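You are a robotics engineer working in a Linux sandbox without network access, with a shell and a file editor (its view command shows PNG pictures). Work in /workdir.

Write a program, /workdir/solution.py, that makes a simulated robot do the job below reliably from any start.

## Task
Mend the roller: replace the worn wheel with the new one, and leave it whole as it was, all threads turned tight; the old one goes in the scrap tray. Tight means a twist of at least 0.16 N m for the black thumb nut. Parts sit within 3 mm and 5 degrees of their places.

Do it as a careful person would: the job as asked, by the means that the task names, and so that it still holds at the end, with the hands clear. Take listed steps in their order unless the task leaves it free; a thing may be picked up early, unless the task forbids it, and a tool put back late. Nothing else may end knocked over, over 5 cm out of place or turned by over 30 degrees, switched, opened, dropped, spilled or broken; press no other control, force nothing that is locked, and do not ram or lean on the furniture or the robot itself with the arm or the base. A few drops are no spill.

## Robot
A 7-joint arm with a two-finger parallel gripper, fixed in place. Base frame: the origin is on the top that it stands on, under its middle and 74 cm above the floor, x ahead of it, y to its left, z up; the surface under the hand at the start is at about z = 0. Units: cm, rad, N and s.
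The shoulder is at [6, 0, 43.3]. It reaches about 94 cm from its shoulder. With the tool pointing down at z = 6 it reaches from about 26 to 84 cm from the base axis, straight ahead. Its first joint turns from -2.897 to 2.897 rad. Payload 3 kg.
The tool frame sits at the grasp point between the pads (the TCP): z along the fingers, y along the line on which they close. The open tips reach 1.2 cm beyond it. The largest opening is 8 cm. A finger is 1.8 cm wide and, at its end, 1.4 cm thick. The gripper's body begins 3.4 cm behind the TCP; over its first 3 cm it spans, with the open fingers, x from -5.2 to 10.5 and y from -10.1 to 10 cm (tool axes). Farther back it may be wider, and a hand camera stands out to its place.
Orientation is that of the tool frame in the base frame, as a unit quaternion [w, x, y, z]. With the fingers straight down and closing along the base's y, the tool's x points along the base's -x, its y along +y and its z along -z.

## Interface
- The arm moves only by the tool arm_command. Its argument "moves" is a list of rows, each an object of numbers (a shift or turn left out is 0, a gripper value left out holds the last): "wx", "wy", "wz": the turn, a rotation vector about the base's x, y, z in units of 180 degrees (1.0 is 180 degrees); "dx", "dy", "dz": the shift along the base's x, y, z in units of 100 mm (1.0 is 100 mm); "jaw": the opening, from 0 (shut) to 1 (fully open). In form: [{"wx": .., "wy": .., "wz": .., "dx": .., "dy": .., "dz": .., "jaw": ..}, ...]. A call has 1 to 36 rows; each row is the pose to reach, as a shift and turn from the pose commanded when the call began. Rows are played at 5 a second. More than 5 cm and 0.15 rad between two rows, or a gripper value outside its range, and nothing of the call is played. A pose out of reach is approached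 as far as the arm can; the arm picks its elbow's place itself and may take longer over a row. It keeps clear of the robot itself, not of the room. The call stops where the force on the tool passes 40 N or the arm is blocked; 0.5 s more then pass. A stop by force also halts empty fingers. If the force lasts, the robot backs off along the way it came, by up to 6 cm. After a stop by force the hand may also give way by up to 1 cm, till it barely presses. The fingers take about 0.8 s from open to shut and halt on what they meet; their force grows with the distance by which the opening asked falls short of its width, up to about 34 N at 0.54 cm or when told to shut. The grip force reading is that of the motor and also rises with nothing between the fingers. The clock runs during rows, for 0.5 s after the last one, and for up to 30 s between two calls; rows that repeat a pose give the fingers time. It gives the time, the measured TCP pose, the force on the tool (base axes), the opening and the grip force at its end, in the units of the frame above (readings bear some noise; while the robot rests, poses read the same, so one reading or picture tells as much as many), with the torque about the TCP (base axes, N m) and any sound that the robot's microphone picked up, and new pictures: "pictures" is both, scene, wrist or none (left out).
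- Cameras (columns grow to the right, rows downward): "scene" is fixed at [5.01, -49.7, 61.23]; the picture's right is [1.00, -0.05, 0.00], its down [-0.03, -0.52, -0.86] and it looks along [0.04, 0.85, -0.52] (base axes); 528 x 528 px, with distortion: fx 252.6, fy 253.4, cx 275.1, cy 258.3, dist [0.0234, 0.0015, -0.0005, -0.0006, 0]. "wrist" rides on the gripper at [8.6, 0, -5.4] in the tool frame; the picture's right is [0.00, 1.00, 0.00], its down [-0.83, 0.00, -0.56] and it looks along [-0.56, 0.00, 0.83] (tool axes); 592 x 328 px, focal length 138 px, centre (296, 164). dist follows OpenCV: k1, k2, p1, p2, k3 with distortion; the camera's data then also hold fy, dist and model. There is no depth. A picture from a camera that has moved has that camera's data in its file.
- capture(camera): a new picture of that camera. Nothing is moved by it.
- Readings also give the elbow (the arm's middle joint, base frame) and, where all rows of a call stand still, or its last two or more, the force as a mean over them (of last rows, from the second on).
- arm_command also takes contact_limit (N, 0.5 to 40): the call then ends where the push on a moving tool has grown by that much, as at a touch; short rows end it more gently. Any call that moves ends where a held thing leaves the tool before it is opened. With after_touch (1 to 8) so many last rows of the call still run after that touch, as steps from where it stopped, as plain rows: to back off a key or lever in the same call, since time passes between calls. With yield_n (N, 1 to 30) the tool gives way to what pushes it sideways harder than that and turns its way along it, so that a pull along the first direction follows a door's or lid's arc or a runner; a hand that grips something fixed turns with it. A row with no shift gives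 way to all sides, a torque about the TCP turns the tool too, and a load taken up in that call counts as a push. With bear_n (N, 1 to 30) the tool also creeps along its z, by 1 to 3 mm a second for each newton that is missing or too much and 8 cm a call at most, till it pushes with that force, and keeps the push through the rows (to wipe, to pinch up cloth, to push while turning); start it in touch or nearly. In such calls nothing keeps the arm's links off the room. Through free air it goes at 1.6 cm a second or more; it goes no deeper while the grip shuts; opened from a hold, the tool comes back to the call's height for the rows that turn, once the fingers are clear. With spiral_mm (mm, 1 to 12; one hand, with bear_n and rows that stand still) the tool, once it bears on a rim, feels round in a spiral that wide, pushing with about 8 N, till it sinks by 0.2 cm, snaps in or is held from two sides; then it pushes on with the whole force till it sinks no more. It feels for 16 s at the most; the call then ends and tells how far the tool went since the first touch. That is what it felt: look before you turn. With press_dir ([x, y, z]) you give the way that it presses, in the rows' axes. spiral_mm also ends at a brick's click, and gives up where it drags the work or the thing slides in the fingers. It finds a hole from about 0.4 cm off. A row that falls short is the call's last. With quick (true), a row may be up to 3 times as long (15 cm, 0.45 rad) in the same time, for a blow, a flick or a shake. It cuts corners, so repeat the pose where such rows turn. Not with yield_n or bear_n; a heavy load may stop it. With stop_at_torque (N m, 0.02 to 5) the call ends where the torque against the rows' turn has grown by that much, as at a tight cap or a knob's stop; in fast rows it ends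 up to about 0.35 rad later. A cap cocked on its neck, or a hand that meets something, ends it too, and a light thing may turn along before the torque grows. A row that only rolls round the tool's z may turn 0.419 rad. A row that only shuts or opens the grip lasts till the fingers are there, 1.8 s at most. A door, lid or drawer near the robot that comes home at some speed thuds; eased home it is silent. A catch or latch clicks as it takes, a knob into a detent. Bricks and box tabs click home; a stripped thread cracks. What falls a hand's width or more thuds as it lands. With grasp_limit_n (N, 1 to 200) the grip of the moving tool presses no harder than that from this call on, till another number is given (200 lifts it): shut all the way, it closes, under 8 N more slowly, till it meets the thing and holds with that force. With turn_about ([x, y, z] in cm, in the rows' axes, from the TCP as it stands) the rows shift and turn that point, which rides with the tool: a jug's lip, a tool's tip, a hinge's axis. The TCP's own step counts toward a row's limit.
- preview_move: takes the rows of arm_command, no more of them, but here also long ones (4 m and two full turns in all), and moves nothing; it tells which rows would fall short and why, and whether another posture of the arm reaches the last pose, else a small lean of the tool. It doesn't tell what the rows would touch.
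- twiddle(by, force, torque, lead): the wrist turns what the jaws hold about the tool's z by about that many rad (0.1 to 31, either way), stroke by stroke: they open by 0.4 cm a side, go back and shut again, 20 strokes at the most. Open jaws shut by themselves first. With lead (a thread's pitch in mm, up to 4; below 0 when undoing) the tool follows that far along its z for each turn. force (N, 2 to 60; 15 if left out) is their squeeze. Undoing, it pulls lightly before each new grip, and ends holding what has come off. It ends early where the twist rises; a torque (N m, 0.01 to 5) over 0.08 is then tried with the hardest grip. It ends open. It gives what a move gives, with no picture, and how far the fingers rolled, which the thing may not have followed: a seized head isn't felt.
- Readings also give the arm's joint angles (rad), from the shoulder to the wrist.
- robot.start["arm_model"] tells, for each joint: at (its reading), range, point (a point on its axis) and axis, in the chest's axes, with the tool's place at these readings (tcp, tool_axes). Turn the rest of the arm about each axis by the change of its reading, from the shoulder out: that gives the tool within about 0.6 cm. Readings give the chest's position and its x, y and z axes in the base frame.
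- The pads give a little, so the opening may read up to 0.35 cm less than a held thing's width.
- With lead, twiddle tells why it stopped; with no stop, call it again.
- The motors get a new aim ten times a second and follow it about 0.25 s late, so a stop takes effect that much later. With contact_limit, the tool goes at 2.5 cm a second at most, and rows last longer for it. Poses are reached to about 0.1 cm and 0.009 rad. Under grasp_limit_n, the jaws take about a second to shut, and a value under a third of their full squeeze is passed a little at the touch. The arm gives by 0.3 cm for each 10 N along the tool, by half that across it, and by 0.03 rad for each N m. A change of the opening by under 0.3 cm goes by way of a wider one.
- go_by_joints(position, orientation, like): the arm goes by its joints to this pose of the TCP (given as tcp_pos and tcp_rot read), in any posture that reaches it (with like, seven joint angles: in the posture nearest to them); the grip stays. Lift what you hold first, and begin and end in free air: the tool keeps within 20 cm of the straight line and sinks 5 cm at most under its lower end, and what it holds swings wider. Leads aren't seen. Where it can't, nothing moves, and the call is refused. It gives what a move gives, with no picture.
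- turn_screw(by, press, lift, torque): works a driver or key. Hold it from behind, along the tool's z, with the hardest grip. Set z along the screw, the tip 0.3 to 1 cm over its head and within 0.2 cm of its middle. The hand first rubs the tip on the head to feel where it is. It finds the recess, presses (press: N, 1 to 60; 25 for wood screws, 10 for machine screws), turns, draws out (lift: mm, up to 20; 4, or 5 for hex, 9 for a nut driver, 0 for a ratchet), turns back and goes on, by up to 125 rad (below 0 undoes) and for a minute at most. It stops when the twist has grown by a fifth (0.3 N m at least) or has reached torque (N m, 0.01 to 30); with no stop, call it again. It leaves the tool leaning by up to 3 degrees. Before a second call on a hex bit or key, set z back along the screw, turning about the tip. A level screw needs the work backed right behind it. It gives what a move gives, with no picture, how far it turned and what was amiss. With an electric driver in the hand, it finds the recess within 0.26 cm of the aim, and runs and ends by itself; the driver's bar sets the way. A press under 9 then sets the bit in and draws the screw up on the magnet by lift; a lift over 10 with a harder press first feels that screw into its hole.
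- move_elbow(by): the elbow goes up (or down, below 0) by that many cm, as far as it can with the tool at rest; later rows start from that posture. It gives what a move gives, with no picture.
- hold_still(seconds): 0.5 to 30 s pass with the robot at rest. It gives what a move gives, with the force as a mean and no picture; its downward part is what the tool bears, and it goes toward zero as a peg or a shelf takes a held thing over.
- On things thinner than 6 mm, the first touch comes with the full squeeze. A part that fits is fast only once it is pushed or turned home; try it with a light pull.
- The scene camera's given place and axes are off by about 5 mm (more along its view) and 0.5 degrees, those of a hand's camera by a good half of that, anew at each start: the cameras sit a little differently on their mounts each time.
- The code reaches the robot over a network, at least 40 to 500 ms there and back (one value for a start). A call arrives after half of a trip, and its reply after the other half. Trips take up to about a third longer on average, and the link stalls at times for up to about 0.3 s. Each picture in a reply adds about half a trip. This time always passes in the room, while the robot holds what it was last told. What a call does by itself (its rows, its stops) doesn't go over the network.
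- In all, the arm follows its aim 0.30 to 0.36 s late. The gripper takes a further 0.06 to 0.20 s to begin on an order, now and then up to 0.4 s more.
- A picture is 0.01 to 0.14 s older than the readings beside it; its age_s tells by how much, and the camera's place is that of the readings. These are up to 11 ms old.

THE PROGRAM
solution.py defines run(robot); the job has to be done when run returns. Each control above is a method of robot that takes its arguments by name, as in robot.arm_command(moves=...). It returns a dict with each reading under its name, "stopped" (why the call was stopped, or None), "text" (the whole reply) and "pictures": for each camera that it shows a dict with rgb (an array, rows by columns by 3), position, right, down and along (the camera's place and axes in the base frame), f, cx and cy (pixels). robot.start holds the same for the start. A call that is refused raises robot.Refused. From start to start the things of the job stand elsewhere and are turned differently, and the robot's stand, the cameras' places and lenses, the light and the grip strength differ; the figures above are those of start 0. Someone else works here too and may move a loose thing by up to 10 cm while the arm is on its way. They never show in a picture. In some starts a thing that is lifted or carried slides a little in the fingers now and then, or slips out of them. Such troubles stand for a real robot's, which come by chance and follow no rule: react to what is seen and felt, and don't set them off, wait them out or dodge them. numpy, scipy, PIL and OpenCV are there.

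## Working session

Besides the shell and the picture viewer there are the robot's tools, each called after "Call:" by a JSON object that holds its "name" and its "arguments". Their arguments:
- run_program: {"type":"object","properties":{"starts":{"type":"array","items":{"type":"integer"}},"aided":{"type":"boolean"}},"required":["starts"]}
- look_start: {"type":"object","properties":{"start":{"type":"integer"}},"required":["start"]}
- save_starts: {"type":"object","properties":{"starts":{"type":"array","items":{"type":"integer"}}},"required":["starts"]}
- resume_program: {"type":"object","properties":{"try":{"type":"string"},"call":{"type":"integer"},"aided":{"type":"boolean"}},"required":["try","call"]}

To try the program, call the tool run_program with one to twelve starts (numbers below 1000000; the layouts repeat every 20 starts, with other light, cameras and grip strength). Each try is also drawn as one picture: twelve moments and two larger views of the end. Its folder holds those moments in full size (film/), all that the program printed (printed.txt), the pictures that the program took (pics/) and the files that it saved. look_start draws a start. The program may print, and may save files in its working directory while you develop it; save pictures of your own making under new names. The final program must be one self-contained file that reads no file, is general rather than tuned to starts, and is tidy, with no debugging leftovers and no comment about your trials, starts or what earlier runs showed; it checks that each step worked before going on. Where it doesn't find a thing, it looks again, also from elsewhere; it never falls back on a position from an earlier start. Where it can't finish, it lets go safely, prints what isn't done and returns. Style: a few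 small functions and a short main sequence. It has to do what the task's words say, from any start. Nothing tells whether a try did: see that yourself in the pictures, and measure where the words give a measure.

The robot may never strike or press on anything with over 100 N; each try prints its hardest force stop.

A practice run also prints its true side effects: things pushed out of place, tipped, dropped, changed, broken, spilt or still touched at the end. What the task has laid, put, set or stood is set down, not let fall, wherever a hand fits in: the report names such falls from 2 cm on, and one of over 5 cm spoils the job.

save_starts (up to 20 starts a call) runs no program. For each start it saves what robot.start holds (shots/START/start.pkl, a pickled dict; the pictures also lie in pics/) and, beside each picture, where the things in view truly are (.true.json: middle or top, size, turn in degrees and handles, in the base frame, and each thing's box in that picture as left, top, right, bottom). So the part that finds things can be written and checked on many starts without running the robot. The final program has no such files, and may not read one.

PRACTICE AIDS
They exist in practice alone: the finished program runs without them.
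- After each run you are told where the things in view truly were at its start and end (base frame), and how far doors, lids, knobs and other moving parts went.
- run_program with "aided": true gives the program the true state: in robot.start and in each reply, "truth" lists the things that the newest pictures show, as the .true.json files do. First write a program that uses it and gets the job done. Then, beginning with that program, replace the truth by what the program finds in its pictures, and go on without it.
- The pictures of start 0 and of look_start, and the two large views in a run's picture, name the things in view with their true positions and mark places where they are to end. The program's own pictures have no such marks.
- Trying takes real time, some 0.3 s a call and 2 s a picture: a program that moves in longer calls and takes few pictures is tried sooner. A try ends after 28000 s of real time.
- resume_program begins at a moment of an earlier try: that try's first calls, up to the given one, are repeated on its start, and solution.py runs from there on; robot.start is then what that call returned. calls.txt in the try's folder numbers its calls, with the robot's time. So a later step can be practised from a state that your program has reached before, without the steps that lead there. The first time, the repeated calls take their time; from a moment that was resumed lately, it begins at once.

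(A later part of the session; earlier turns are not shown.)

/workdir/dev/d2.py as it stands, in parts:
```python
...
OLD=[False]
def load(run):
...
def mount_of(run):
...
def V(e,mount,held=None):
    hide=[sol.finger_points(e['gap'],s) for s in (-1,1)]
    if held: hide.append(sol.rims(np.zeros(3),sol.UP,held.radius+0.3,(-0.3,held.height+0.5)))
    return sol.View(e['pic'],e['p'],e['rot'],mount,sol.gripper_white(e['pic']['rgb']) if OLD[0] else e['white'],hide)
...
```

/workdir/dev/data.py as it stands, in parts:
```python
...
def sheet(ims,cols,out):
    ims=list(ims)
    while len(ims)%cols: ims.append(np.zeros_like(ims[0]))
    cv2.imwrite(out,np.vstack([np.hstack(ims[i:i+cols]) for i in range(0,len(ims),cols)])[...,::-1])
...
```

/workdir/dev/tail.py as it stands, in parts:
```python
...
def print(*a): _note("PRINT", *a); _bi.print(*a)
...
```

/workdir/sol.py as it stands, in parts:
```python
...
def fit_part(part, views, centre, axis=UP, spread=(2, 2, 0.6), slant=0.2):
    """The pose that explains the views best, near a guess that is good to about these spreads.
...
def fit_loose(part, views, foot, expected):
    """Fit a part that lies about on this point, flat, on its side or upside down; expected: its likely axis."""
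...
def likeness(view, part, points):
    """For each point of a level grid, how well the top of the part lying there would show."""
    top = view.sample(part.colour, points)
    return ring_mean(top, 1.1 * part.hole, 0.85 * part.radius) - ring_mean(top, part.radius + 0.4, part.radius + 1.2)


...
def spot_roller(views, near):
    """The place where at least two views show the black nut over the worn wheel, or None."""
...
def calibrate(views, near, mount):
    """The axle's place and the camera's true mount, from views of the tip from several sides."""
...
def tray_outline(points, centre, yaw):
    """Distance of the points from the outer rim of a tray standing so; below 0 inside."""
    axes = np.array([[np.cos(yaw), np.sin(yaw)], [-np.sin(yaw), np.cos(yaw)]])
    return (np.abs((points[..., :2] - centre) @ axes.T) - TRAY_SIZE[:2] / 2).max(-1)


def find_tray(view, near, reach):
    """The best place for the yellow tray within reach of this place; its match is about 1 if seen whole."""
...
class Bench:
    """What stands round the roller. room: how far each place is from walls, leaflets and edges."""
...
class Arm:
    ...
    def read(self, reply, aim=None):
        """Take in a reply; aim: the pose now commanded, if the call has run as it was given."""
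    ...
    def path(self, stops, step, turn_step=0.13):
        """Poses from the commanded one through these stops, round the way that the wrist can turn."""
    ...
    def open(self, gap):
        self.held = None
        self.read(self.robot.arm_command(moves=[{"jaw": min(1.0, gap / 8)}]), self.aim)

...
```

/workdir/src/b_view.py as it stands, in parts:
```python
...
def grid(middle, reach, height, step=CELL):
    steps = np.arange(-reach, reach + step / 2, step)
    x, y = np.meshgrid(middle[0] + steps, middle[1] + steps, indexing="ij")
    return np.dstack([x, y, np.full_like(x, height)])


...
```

View /workdir/v/a.png

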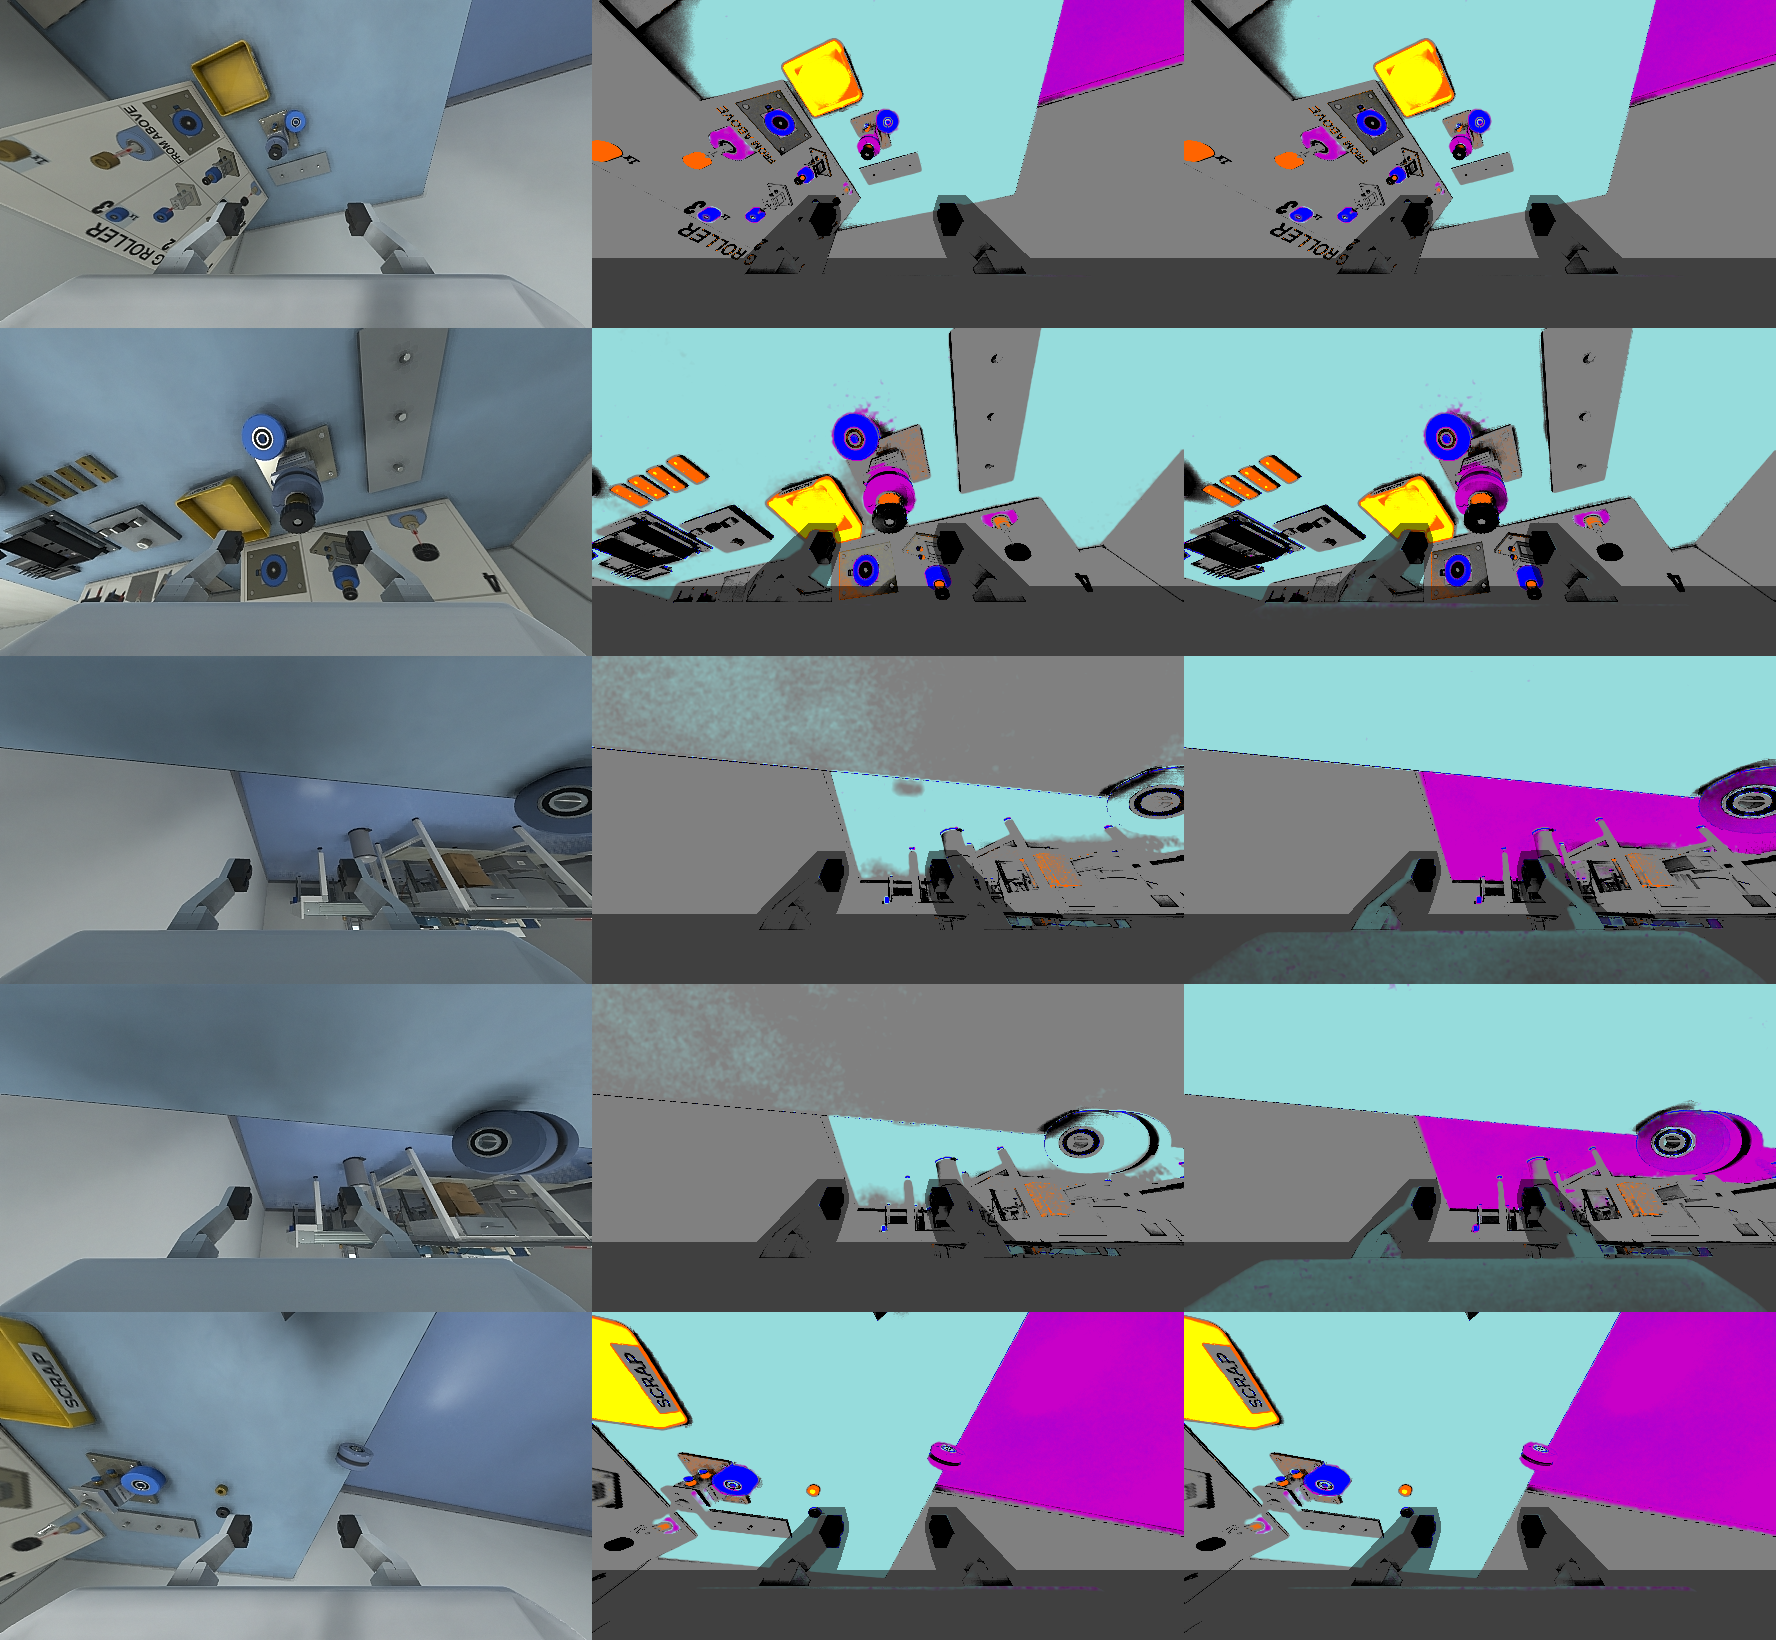

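```bash
cd /workdir && cat > dev/t22.py <<'EOF'
import sys,re; sys.path.insert(0,'dev')
from d2 import *
from multiprocessing import Pool
PN={'thumb':sol.NUT,'brass':sol.COLLAR,'worn':sol.WORN,'new':sol.NEW}
def one(run):
    out=[]
    E,L=load(run); ax,m=mount_of(run)
    lines=open(run+'/log.txt').read().split('\n')
    k=[i for i,l in enumerate(lines) if l.strip().startswith('calibrate')][0]
    ns=[int(l.split()[0]) for l in lines[:k] if l.endswith('PIC')]
    e=E[ns[0]]; m0=np.r_[e['rot'].inv().apply(e['pic']['position']-e['p']),0,0,0]
    for old in (True,False):
        OLD[0]=old; o=[]
        vs=[V(E[n],m0) for n in ns]
        t=sol.find_tray(vs[-9],E[ns[-9]]['p'],50) if len(vs)>=9 else None
        a=sol.spot_roller(vs[-8:-6],t.centre)
        a2,m2=sol.calibrate(vs[-6:],a if a is not None else ax,m0)
        b=sol.Bench(vs,a2,t)
        o.append('tray %.2f spot %s cal %s yard %s'%(t.match,None if a is None else (a-ax).round(1),(a2-ax).round(2),b.yard[:2].round(0)))
        for k,l in enumerate(lines):
            w=l.split()
            if l.startswith('    loose') or (l.startswith('    part') and w[3]=='3'):
                part=PN[w[1]]; three=w[0]=='part'
                c=np.array([float(x) for x in re.findall(r'-?\d+\.\d*',l)[:3]])
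                n2=[int(x.split()[0]) for x in lines[:k] if x.endswith('PIC')][-(3 if three else 2):]
                v2=[V(E[n],m) for n in n2]
                foot=c*[1,1,0]+sol.UP*(6.9 if c[2]>6 else 0)
                if three: p=sol.fit_part(part,v2,c,sol.UP if part!=sol.NEW else last.axis,(.5,.5,.5))
                else: p=last=sol.fit_loose(part,v2,foot,sol.UP)
                o.append('%s%s %.0f z%.2f m%.2f'%(w[1][:2],'C' if three else '',np.degrees(np.arccos(p.axis[2].clip(-1,1))),p.centre[2],p.match))
        n=[n for n in E if E[n]['where'].endswith('mount>look')]
        if len(n)==3:
            for nn,part in zip(n,(sol.NEW,sol.COLLAR,sol.NUT)):
                p=sol.fit_part(part,[V(E[nn],m)],np.r_[ax,part.seat],sol.UP,(0,0,1),0); o.append('S%.2f/%.2f'%(p.centre[2]-part.seat,p.match))
        for nn in [n for n in E if re.search('(scrap>look|confirm_scrap>look_at>look)$',E[n]['where'])][1:]:
            v=V(E[nn],m); tr=sol.find_tray(v,t.centre,14)
            tops=sol.grid(tr.centre,10,3.0)
            o.append('T%.2f/%.2f'%(tr.match,np.max(sol.likeness(v,sol.WORN,tops)*(sol.tray_outline(tops,tr.centre,tr.yaw)<-2))))
        out.append(' | '.join(o))
    return run+'\n  '+'\n  '.join(out)
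def safe(run):
    try: return one(run)
    except Exception as e:
        import traceback; return run+' '+traceback.format_exc()[-300:]
with Pool(4) as p:
    for r in p.imap(safe,sys.argv[1:]): print(r,flush=True)
EOF
nproc; OMP_NUM_THREADS=1 python3 dev/t22.py runs/019_* runs/018_*
```

```text
2
runs/019_start0
  tray 0.88 spot [-0.1 -0.4] cal [ 0. -0.] yard [44. 38.] | ne 12 z1.81 m0.83 | neC 12 z1.85 m0.82 | ne 0 z1.25 m0.89 | neC 2 z1.30 m0.87 | br 0 z0.64 m0.71 | brC 0 z0.62 m0.70 | th 0 z0.70 m0.87 | thC 0 z0.74 m0.87 | S0.01/0.88 | S0.07/0.54 | S0.08/0.77 | T0.41/0.88 | T0.63/0.86
  tray 0.88 spot [-0.1 -0.4] cal [ 0. -0.] yard [44. 38.] | ne 12 z1.82 m0.83 | neC 12 z1.85 m0.82 | ne 0 z1.25 m0.89 | neC 2 z1.30 m0.88 | br 0 z0.64 m0.71 | brC 0 z0.63 m0.71 | th 0 z0.70 m0.87 | thC 0 z0.75 m0.86 | S0.01/0.88 | S0.10/0.53 | S0.08/0.77 | T0.41/0.90 | T0.63/0.89
runs/019_start12
  tray 0.87 spot [0.1 0.2] cal [0. 0.] yard [16. 43.] | ne 174 z2.13 m0.89 | neC 179 z2.11 m0.89 | br 0 z0.69 m0.75 | brC 0 z0.62 m0.74 | th 0 z0.77 m0.88 | thC 0 z0.70 m0.88 | S-0.05/0.88 | S-0.09/0.60 | S0.08/0.78 | T0.37/0.90 | T0.66/0.90
  tray 0.87 spot [0.1 0.2] cal [0. 0.] yard [16. 43.] | ne 174 z2.13 m0.89 | neC 179 z2.11 m0.89 | br 0 z0.68 m0.76 | brC 0 z0.61 m0.75 | th 0 z0.75 m0.88 | thC 0 z0.69 m0.87 | S-0.05/0.88 | S-0.09/0.59 | S0.08/0.78 | T0.37/0.90 | T0.66/0.92
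runs/019_start14
  tray 0.82 spot [-0.3 -0. ] cal [0. 0.] yard [44. 38.] | ne 1 z1.35 m0.88 | neC 1 z1.32 m0.88 | br 0 z0.66 m0.72 | brC 0 z0.55 m0.72 | th 0 z0.76 m0.85 | th 0 z0.79 m0.84 | th 0 z0.84 m0.85 | th 0 z0.83 m0.85 | thC 0 z-1.89 m0.00 | th 0 z0.76 m0.86 | th 0 z0.87 m0.86 | th 0 z0.79 m0.87 | th 0 z0.75 m0.87 | thC 0 z0.72 m0.86 | S-0.05/0.88 | S0.00/0.54 | S0.03/0.78 | T0.40/0.87 | T0.64/0.91
  tray 0.82 spot [-0.3 -0. ] cal [0. 0.] yard [44. 38.] | ne 1 z1.36 m0.88 | neC 1 z1.33 m0.88 | br 0 z0.65 m0.72 | brC 0 z0.55 m0.72 | th 0 z0.77 m0.87 | th 0 z0.78 m0.83 | th 0 z0.83 m0.83 | th 0 z0.84 m0.84 | thC 0 z-2.36 m0.00 | th 0 z0.76 m0.87 | th 0 z0.84 m0.85 | th 0 z0.75 m0.85 | th 0 z0.74 m0.85 | thC 0 z0.73 m0.84 | S-0.05/0.88 | S0.03/0.53 | S0.03/0.78 | T0.40/0.87 | T0.64/0.92
runs/019_start16
  tray 0.81 spot [ 0.2 -0.7] cal [-0.  0.] yard [44. 45.] | ne 11 z1.89 m0.88 | neC 10 z1.72 m0.00 | ne 0 z1.32 m0.91 | neC 0 z1.28 m0.90 | br 0 z0.57 m0.82 | brC 0 z0.62 m0.82 | br 90 z1.05 m0.78 | brC 0 z0.98 m0.65 | br 0 z0.57 m0.84 | brC 0 z0.64 m0.83 | th 0 z0.58 m0.88 | thC 0 z0.69 m0.88 | S-0.03/0.89 | S-0.19/0.63 | S0.04/0.77 | T0.38/0.87 | T0.63/0.93
  tray 0.81 spot [ 0.2 -0.7] cal [-0.  0.] yard [44. 45.] | ne 11 z1.88 m0.88 | neC 8 z1.68 m0.00 | ne 0 z1.32 m0.91 | neC 1 z1.29 m0.90 | br 0 z0.56 m0.82 | brC 0 z0.62 m0.82 | br 90 z1.05 m0.79 | brC 0 z1.04 m0.67 | br 0 z0.57 m0.84 | brC 0 z0.64 m0.84 | th 0 z0.59 m0.88 | thC 0 z0.69 m0.88 | S-0.03/0.89 | S-0.18/0.63 | S0.04/0.78 | T0.38/0.88 | T0.63/0.94
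runs/019_start17
  tray 0.78 spot [-0.1 -0.2] cal [-0.  0.] yard [52. 39.] | ne 7 z2.06 m0.87 | neC 1 z2.05 m0.89 | br 0 z0.57 m0.84 | brC 0 z0.61 m0.82 | th 0 z0.66 m0.89 | thC 0 z0.69 m0.89 | S0.06/0.89 | S-0.15/0.61 | S0.04/0.81 | T0.39/0.87 | T0.62/0.95
  tray 0.78 spot [-0.1 -0.2] cal [-0.  0.] yard [52. 39.] | ne 6 z2.04 m0.88 | neC 1 z2.06 m0.89 | br 0 z0.58 m0.84 | brC 0 z0.62 m0.81 | th 0 z0.67 m0.89 | thC 0 z0.69 m0.89 | S0.06/0.89 | S-0.13/0.61 | S0.04/0.81 | T0.39/0.88 | T0.62/0.95
runs/019_start18
  tray 0.84 spot [0.4 0.2] cal [-0. -0.] yard [51. 38.] | ne 0 z1.36 m0.90 | neC 0 z1.32 m0.90 | br 0 z0.70 m0.71 | brC 0 z0.62 m0.71 | th 0 z0.80 m0.88 | thC 0 z0.77 m0.87 | S0.06/0.89 | S0.21/0.54 | S0.06/0.80 | T0.39/0.87 | T0.62/0.95
  tray 0.84 spot [0.4 0.2] cal [-0. -0.] yard [51. 38.] | ne 0 z1.35 m0.90 | neC 0 z1.33 m0.90 | br 0 z0.71 m0.70 | brC 0 z0.63 m0.70 | th 0 z0.82 m0.88 | thC 0 z0.78 m0.87 | S0.06/0.89 | S0.22/0.54 | S0.06/0.80 | T0.39/0.86 | T0.62/0.96
runs/019_start19
  tray 0.87 spot [-0.1 -0.1] cal [-0.  0.] yard [44. 45.] | ne 167 z2.32 m0.76 | neC 177 z2.21 m0.66 | ne 2 z1.37 m0.92 | neC 1 z1.29 m0.91 | br 0 z0.64 m0.86 | brC 0 z0.62 m0.86 | th 0 z0.64 m0.90 | th 0 z0.71 m0.88 | th 0 z0.73 m0.90 | th 0 z0.69 m0.90 | thC 0 z0.63 m0.89 | S-0.09/0.89 | S-0.16/0.63 | S0.02/0.81 | T0.34/0.84 | T0.60/0.97
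  tray 0.87 spot [-0.1 -0.1] cal [-0.  0.] yard [44. 45.] | ne 166 z2.33 m0.75 | neC 177 z2.22 m0.67 | ne 2 z1.37 m0.91 | neC 1 z1.30 m0.91 | br 0 z0.65 m0.86 | brC 0 z0.62 m0.86 | th 0 z0.59 m0.90 | th 0 z0.68 m0.90 | th 0 z0.66 m0.90 | th 0 z0.69 m0.90 | thC 0 z0.64 m0.89 | S-0.09/0.89 | S-0.16/0.63 | S0.03/0.81 | T0.34/0.88 | T0.60/0.97
runs/019_start7
  tray 0.76 spot [-0.2 -0.3] cal [-0. -0.] yard [55. 36.] | ne 172 z1.58 m0.90 | ne 6 z1.52 m0.90 | ne 173 z1.58 m0.90 | ne 173 z1.62 m0.90 | neC 178 z1.42 m0.88 | ne 172 z1.57 m0.90 | ne 172 z1.51 m0.90 | ne 173 z1.58 m0.89 | neC 177 z1.42 m0.89 | ne 172 z1.64 m0.90 | T0.36/0.87
  tray 0.76 spot [-0.2 -0.3] cal [-0. -0.] yard [55. 36.] | ne 172 z1.57 m0.90 | ne 173 z1.58 m0.90 | ne 173 z1.56 m0.90 | ne 173 z1.60 m0.90 | neC 178 z1.43 m0.88 | ne 172 z1.55 m0.90 | ne 172 z1.50 m0.91 | ne 173 z1.56 m0.89 | neC 178 z1.43 m0.89 | ne 172 z1.63 m0.90 | T0.36/0.89
runs/018_start0
  tray 0.88 spot [-0.  -0.5] cal [-0. -0.] yard [44. 38.] | S0.02/0.88 | S0.01/0.55 | S0.03/0.78 | T0.39/0.86 | T0.63/0.89
  tray 0.88 spot [-0.  -0.5] cal [-0. -0.] yard [44. 38.] | S0.02/0.88 | S0.04/0.54 | S0.04/0.78 | T0.39/0.87 | T0.63/0.91
```

```bash
cd /workdir && grep -vE "travel>|PREVIEW every|part worn wheel 1" runs/021_start7/log.txt | awk '/HOOK dropped worn|HOOK dropped new/{f=1} f' | cut -c1-175 | head -60; ls runs/021_start7
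```

```text
HOOK dropped worn wheel at [67.59 21.13] lean 0.16 -> ([71.0, 7.4, 2.8], 130) axle [67.74 21.35]
179 open 1 559.0 [67.54, 21.09, 18.01] gap 6.81 F [0.3, 1.2, -0.3]  
180  hold_still 561.8 [67.54, 21.1, 18.01] gap 6.81 F [-0.5, 0.0, -0.1]  
PRINT Setback: gremlin.
182 fetch>find>vantages>look_at>look PIC
184 fetch>find>inspect>look_at>look PIC
186 fetch>find>inspect>look_at>look PIC
    loose worn wheel 2 [71.03  7.35  2.2 ] tilt 52 match 0.82
191 fetch>pick_up>open 1 584.4 [71.04, 7.19, 17.13] gap 6.81 F [0.2, 0.7, -0.9]  
192 fetch>pick_up 6 589.5 [71.08, 7.3, 7.3] gap 6.81 F [-0.4, -0.3, -0.2]  
193 fetch>pick_up>look PIC
    part worn wheel 3 [70.92  7.41  2.55] tilt 53 match 0.81
194 fetch>pick_up 4 591.9 [70.95, 7.39, 6.67] gap 6.81 F [0.4, 0.3, 0.5]  
195 fetch>pick_up 13 595.4 [70.98, 7.38, 3.71] gap 6.81 F [0.5, 0.9, 0.2]  
196 fetch>pick_up>grip>close_on 1 598.1 [71.16, 7.66, 4.19] gap 3.18 F [3.0, 4.1, 9.0]  
197 fetch>pick_up>grip>close_on>open 1 600.4 [71.17, 7.7, 4.23] gap 6.84 F [-0.1, 0.2, 0.1]  
PRINT Setback: the fingers missed the worn wheel.
198 clear_hand>rise 11 603.5 [70.89, 7.25, 16.98] gap 6.84 F [-0.6, 0.2, -0.2]  
202 fetch>find>vantages>look_at>look PIC
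203 fetch>find>inspect>look_at>look PIC
205 fetch>find>inspect>look_at>look PIC
    loose worn wheel 2 [71.7   8.68  2.17] tilt 90 match 0.84
211 fetch>pick_up>open 1 630.7 [71.59, 8.79, 16.97] gap 6.84 F [-0.2, 0.2, 1.2]  
212 fetch>pick_up 6 635.9 [71.54, 8.75, 7.18] gap 6.84 F [0.0, 0.3, 0.2]  
213 fetch>pick_up>look PIC
    part worn wheel 3 [71.72  8.67  2.33] tilt 89 match 0.84
214 fetch>pick_up 4 638.3 [71.54, 8.82, 6.38] gap 6.84 F [0.4, 0.8, 0.3]  
215 fetch>pick_up 13 641.1 [71.61, 8.79, 4.38] gap 6.84 F [-1.1, 0.1, 1.2]  stopped in row 10: the force on the tool changed by as much 
PRINT Setback: the fingers met something beside the worn wheel.
216 clear_hand>rise 11 644.2 [71.59, 8.76, 16.92] gap 6.84 F [0.5, -0.5, 0.4]  
220 fetch>find>vantages>look_at>look PIC
221 fetch>find>inspect>look_at>look PIC
223 fetch>find>inspect>look_at>look PIC
    loose worn wheel 2 [71.66  8.65  2.2 ] tilt 91 match 0.82
228 fetch>pick_up>open 1 666.4 [71.6, 9.35, 16.98] gap 6.84 F [0.5, 0.0, -0.6]  
229 fetch>pick_up 6 671.7 [71.59, 9.36, 7.04] gap 6.84 F [0.4, 0.1, -0.3]  
230 fetch>pick_up>look PIC
    part worn wheel 3 [71.73  8.66  2.2 ] tilt 89 match 0.82
231 fetch>pick_up 5 674.1 [71.67, 9.38, 6.02] gap 6.84 F [-0.2, -0.3, -0.3]  
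232 fetch>pick_up 13 676.8 [71.7, 9.47, 4.19] gap 6.83 F [0.3, 0.8, 1.9]  stopped in row 10: the force on the tool changed by as much 
PRINT Setback: the fingers met something beside the worn wheel.
233 clear_hand>rise 11 680.0 [71.66, 9.4, 16.85] gap 6.84 F [0.1, -0.3, -0.1]  
237 fetch>find>vantages>look_at>look PIC
238 fetch>find>inspect>look_at>look PIC
240 fetch>find>inspect>look_at>look PIC
    loose worn wheel 2 [71.73  8.65  2.06] tilt 91 match 0.83
245 fetch>pick_up>open 1 703.5 [71.49, 8.71, 16.83] gap 6.84 F [-0.7, -0.4, -0.3]  
246 fetch>pick_up 6 708.7 [71.56, 8.69, 7.12] gap 6.84 F [-0.6, 0.5, -0.6]  
247 fetch>pick_up>look PIC
    part worn wheel 3 [71.7   8.7   2.27] tilt 88 match 0.83
248 fetch>pick_up 4 711.1 [71.57, 8.74, 6.34] gap 6.84 F [0.0, -0.3, -0.4]  
249 fetch>pick_up 13 714.6 [71.56, 8.81, 3.29] gap 6.84 F [0.2, 0.3, 0.4]  
250 fetch>pick_up>grip>close_on 1 717.5 [71.56, 8.83, 3.37] gap 2.61 F [-0.6, -0.5, 0.4]  
251 fetch>pick_up>grip>close_on>open 1 719.3 [71.56, 8.83, 3.36] gap 6.87 F [0.3, 0.6, 0.5]  
PRINT Setback: the fingers missed the worn wheel.
252 clear_hand>rise 12 722.6 [71.58, 8.72, 16.92] gap 6.87 F [0.0, 0.6, 0.9]  
256 fetch>find>vantages>look_at>look PIC
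257 fetch>find>inspect>look_at>look PIC
259 fetch>find>inspect>look_at>look PIC
    loose worn wheel 2 [71.68  8.66  2.16] tilt 91 match 0.81
calls.txt
film
film.png
log.pkl
log.txt
pics
printed.txt
solution.py
```

```bash
cd /workdir && python3 - <<'EOF'
import sys; sys.path.insert(0,'dev')
from d2 import *
E,L=load('runs/021_start7')
sheet([cv2.resize(E[n]['pic']['rgb'],None,fx=1.5,fy=1.5) for n in (186,193,205,213)],2,'v/a.png')
EOF
```

```text
(no output)
```

View /workdir/v/a.png

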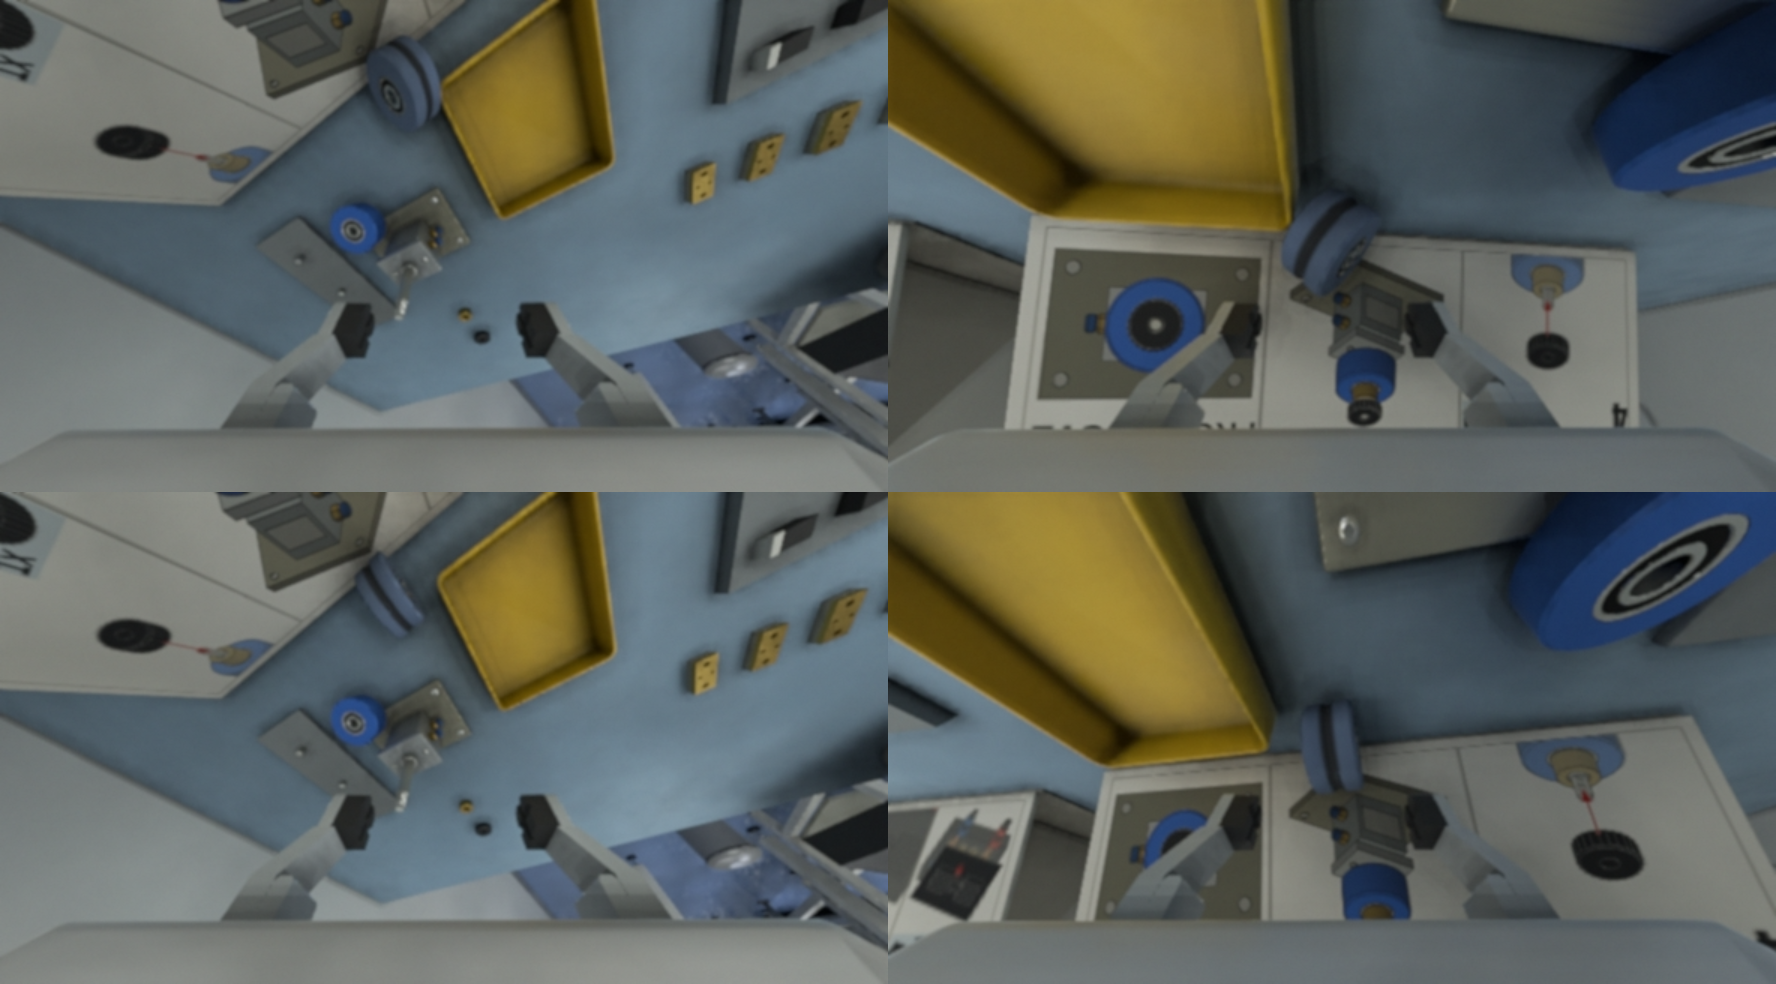

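```bash
cd /workdir && python3 - <<'EOF'
import sys; sys.path.insert(0,'dev')
from d2 import *
L=pickle.load(open('runs/021_start12/log.pkl','rb'))
prev=None
for n,(name,kw,rep,where) in enumerate(L):
    if 'joint angles' in rep and name not in ('capture','preview_move'):
        bad=('short' in rep['text'] or 'reach' in rep['text'] or rep['stopped'] or name=='go_by_joints')
        if bad or n>len(L)-8: print(n,where[-40:],name,rep['tcp_pos'],np.array(rep['joint angles']), (rep['text'].split('\n')[0] if bad else '')[:260])
print(L[0][2]['arm_model']['range'])
EOF
grep PRINT runs/021_start12/log.txt | cut -c1-150
```

```text
28 fetch>take_off>unscrew>work twiddle [32.77, 52.96, 13.77] [ 0.24  0.92  0.88  1.95 -1.01  0.79 -3.32] clock: 240.5
287 fetch>find>inspect>look_at>travel>travel arm_command [32.6, 51.4, 17.01] [-0.12  1.5   1.41  1.99 -1.56  1.39 -3.65] clock: 652.4
308 fetch>find>inspect>look_at>travel>travel arm_command [32.85, 51.5, 16.86] [-0.11  1.48  1.4   1.98 -1.55  1.38 -3.65] clock: 713.2
324 etch>find>vantages>look_at>travel>travel arm_command [20.82, 29.28, 19.72] [-0.77  1.32  1.49  2.81 -1.58  1.3   1.08] clock: 758.9
345 fetch>find>inspect>look_at>travel>travel arm_command [31.9, 51.61, 17.01] [-0.1   1.44  1.38  2.   -1.53  1.34 -3.64] clock: 813.2
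363 fetch>find>inspect>look_at>travel>travel arm_command [32.68, 51.32, 17.14] [-0.11  1.43  1.38  1.99 -1.52  1.34 -0.74] 
365 fetch>find>inspect>look_at>travel>travel arm_command [32.7, 51.33, 17.15] [-0.11  1.45  1.39  1.99 -1.52  1.36 -2.24] 
367 fetch>find>inspect>look_at>travel>travel arm_command [32.62, 51.3, 17.13] [-0.12  1.51  1.42  2.   -1.58  1.41 -3.64] clock: 874.1
368 withdraw>rise arm_command [33.03, 51.33, 23.11] [-0.14  1.49  1.54  2.   -1.51  1.51 -3.64] clock: 875.5
369 withdraw>rise arm_command [33.02, 51.21, 31.85] [-0.12  1.54  1.75  1.97 -1.48  1.73 -3.64] 
[[-2.86234, 2.86234], [-1.72788, 1.72788], [-2.86234, 2.86234], [0.10472, 3.03687], [-2.86234, 2.86234], [-0.57596, 3.12414], [-3.64774, 2.07694]]
PRINT Setback: gremlin.
PRINT Setback: the place is out of reach.
PRINT Setback: the place is out of reach.
PRINT Setback: the hand fell short of its aim.
PRINT Setback: the hand fell short of its aim.
PRINT Setback: the hand fell short of its aim.
PRINT Setback: the hand fell short of its aim.
PRINT Setback: the hand fell short of its aim.
PRINT Stopped, as the hand fell short of its aim. Not done: take off the thumb nut; take off the collar; put the worn wheel in the scrap tray; fit the
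PRINT Setback: the hand fell short of its aim.
```

```bash
cd /workdir && python3 - <<'EOF'
import sys; sys.path.insert(0,'dev')
from d2 import *
for run in sorted(glob.glob('runs/019_*'))+['runs/021_start12']:
    L=pickle.load(open(run+'/log.pkl','rb'))
    J=[(n,rep['joint angles'],rep['elbow'],where) for n,(name,kw,rep,where) in enumerate(L) if 'joint angles' in rep and name not in ('capture','preview_move')]
    print(run,'j3:',' '.join('%.1f'%j[2] for n,j,e,w in J[::4]), 'min elbow z %.0f'%min(e[2] for n,j,e,w in J))
for n,j,e,w in J[:24]: print(n,w[-30:],np.array(j),e)
EOF
```

```text
runs/019_start0 j3: 0.0 -0.2 -0.5 -0.3 -0.2 0.8 0.4 0.1 0.2 0.1 0.3 0.0 0.2 0.1 0.1 -0.0 0.2 -0.6 -0.5 -0.2 -0.2 -0.2 0.5 0.0 0.0 0.0 0.0 0.2 0.0 0.1 0.1 0.2 0.1 0.1 0.1 0.1 0.1 min elbow z 58
runs/019_start12 j3: 0.0 -0.2 -0.5 -0.3 -0.2 0.9 0.6 0.0 0.3 0.3 0.4 -0.1 0.3 0.3 0.2 0.0 0.3 0.6 0.5 0.3 0.3 0.7 -0.1 0.5 0.3 0.7 0.1 0.4 0.3 -0.4 0.2 0.2 min elbow z 48
runs/019_start14 j3: 0.0 -0.4 -0.7 -0.5 -0.4 0.8 0.3 0.1 0.2 0.1 0.3 0.0 0.2 0.1 0.0 0.0 0.4 0.2 -0.1 0.4 0.2 0.5 0.2 0.1 0.3 0.4 0.1 0.5 0.5 0.6 0.4 0.3 0.3 0.1 0.1 min elbow z 55
runs/019_start16 j3: 0.0 -0.6 -0.5 -0.8 0.7 0.8 0.3 0.1 0.2 0.1 0.1 0.1 0.1 0.2 0.0 0.0 0.2 0.7 0.2 -0.0 -0.0 0.1 0.1 0.2 0.1 0.1 0.5 0.0 0.0 -0.2 0.5 -0.2 0.1 0.0 0.0 0.0 0.2 0.1 0.0 0.0 -0.3 0.3 min elbow z 53
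runs/019_start17 j3: 0.0 -0.2 -0.2 -0.5 0.6 0.8 0.2 0.1 0.1 0.1 0.1 0.1 0.1 0.1 0.0 0.0 0.3 0.2 0.3 0.1 0.1 0.2 0.1 0.1 0.1 0.2 0.1 0.1 0.1 0.1 0.2 min elbow z 49
runs/019_start18 j3: 0.0 -0.3 -0.2 -0.5 0.6 0.8 0.3 0.1 0.1 0.1 0.2 0.1 0.1 0.1 0.0 -0.0 0.1 -0.0 -0.0 0.1 0.1 0.5 0.1 0.2 0.1 0.2 0.1 0.1 0.1 0.1 0.1 0.2 min elbow z 56
runs/019_start19 j3: -0.7 -0.4 -0.2 -0.5 0.7 0.8 0.3 0.1 0.2 0.1 0.2 0.2 0.1 0.2 0.0 0.0 0.3 0.8 0.7 0.8 0.3 -0.1 0.3 0.6 0.3 0.2 0.2 0.6 0.2 0.3 0.2 0.6 0.3 0.2 0.3 0.2 -0.3 0.1 0.1 min elbow z 51
runs/019_start7 j3: 0.0 -0.3 -0.6 -0.3 -0.3 0.7 0.3 0.1 0.1 0.1 0.2 0.1 0.1 0.1 -0.2 -0.1 0.1 -0.1 -0.1 -0.1 -0.1 -0.1 -0.1 -0.1 -0.1 -0.1 -0.1 -0.1 -0.1 -0.1 -0.1 0.4 -0.1 min elbow z 53
runs/021_start12 j3: 0.0 -0.2 -0.5 -0.2 -0.2 0.9 0.8 1.0 0.4 0.3 0.3 -0.0 0.2 0.5 0.3 0.2 -0.0 0.6 0.3 0.1 0.6 0.3 0.2 0.3 0.9 1.1 1.4 1.4 1.4 1.4 1.4 1.4 1.4 1.4 1.4 1.4 1.4 1.4 1.8 min elbow z 44
0  [ 1.26 -0.06  0.04  2.48  0.    0.72  1.3 ] [7.51, 6.3, 75.42]
1 survey>locate_tray>rise [ 1.26 -0.08  0.04  2.48  0.01  0.74  1.3 ] [7.54, 5.52, 75.55]
2 survey>locate_tray>look_from [ 1.28 -0.08  0.02  2.48  0.01  0.74  0.12] [7.73, 5.51, 75.53]
4 survey>locate_roller>look_from [ 1.03 -0.12 -0.16  2.53 -0.02  0.73  0.11] [9.09, 2.96, 75.84]
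6 survey>locate_roller>look_from [ 1.03  0.03 -0.16  2.35  0.01  0.76 -0.72] [11.68, 6.85, 74.63]
8 survey>look_from [ 1.09  0.27  0.01  2.   -0.01  0.87 -2.91] [13.7, 14.65, 71.39]
10 survey>look_from [ 1.3   0.28 -0.21  2.    0.08  0.86 -0.97] [12.03, 15.31, 71.67]
12 survey>look_from [ 1.41  0.47 -0.31  2.03  0.23  0.67 -0.08] [12.06, 20.56, 68.0]
14 survey>look_from [ 1.61  0.69 -0.49  1.99  0.57  0.6   1.21] [8.98, 26.08, 63.08]
16 survey>look_from [ 1.04  0.61  0.06  2.02 -0.07  0.52 -1.34] [17.93, 21.64, 64.45]
17 survey>look_from [ 1.01  0.61  0.09  2.02 -0.1   0.52 -1.44] [18.26, 21.69, 64.55]
19 survey>look_from [ 1.35  0.63 -0.23  2.01  0.27  0.53 -0.1 ] [13.47, 24.07, 64.17]
21 clear_hand>rise [ 1.36  0.57 -0.25  2.03  0.25  0.57 -0.08] [13.21, 22.59, 65.62]
22 fetch>take_off>travel>travel [ 1.36  0.56 -0.25  2.04  0.25  0.56 -0.08] [12.76, 22.79, 65.66]
23 fetch>take_off>open [ 1.36  0.56 -0.25  2.04  0.25  0.56 -0.08] [12.76, 22.79, 65.66]
24 fetch>take_off [ 1.34  0.62 -0.22  2.02  0.26  0.52 -0.09] [13.35, 23.9, 64.22]
25 fetch>take_off [ 1.32  0.66 -0.2   2.02  0.27  0.48 -0.1 ] [14.04, 24.52, 63.07]
26 fetch>take_off>unscrew>work [ 0.34  0.87  0.76  1.96 -0.96  0.72 -3.33] [30.68, 14.82, 59.23]
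27 fetch>take_off>unscrew>work [ 0.27  0.91  0.83  1.95 -1.02  0.75 -3.31] [31.95, 13.52, 58.33]
28 fetch>take_off>unscrew>work [ 0.24  0.92  0.88  1.95 -1.01  0.79 -3.32] [32.02, 13.17, 58.13]
29 fetch>take_off>grip>close_on [ 0.24  0.92  0.88  1.95 -1.01  0.79 -3.32] [32.02, 13.17, 58.13]
30 fetch>take_off [ 0.23  0.91  0.89  1.96 -1.    0.81 -3.33] [31.62, 12.83, 58.74]
31 park>look_at>travel>rise [ 0.21  0.87  0.93  1.97 -0.96  0.83 -3.34] [31.07, 12.15, 59.6]
32 park>look_at>travel [-0.07  1.14  0.84  2.2  -1.31 -0.21 -3.38] [37.69, 3.99, 51.31]
```

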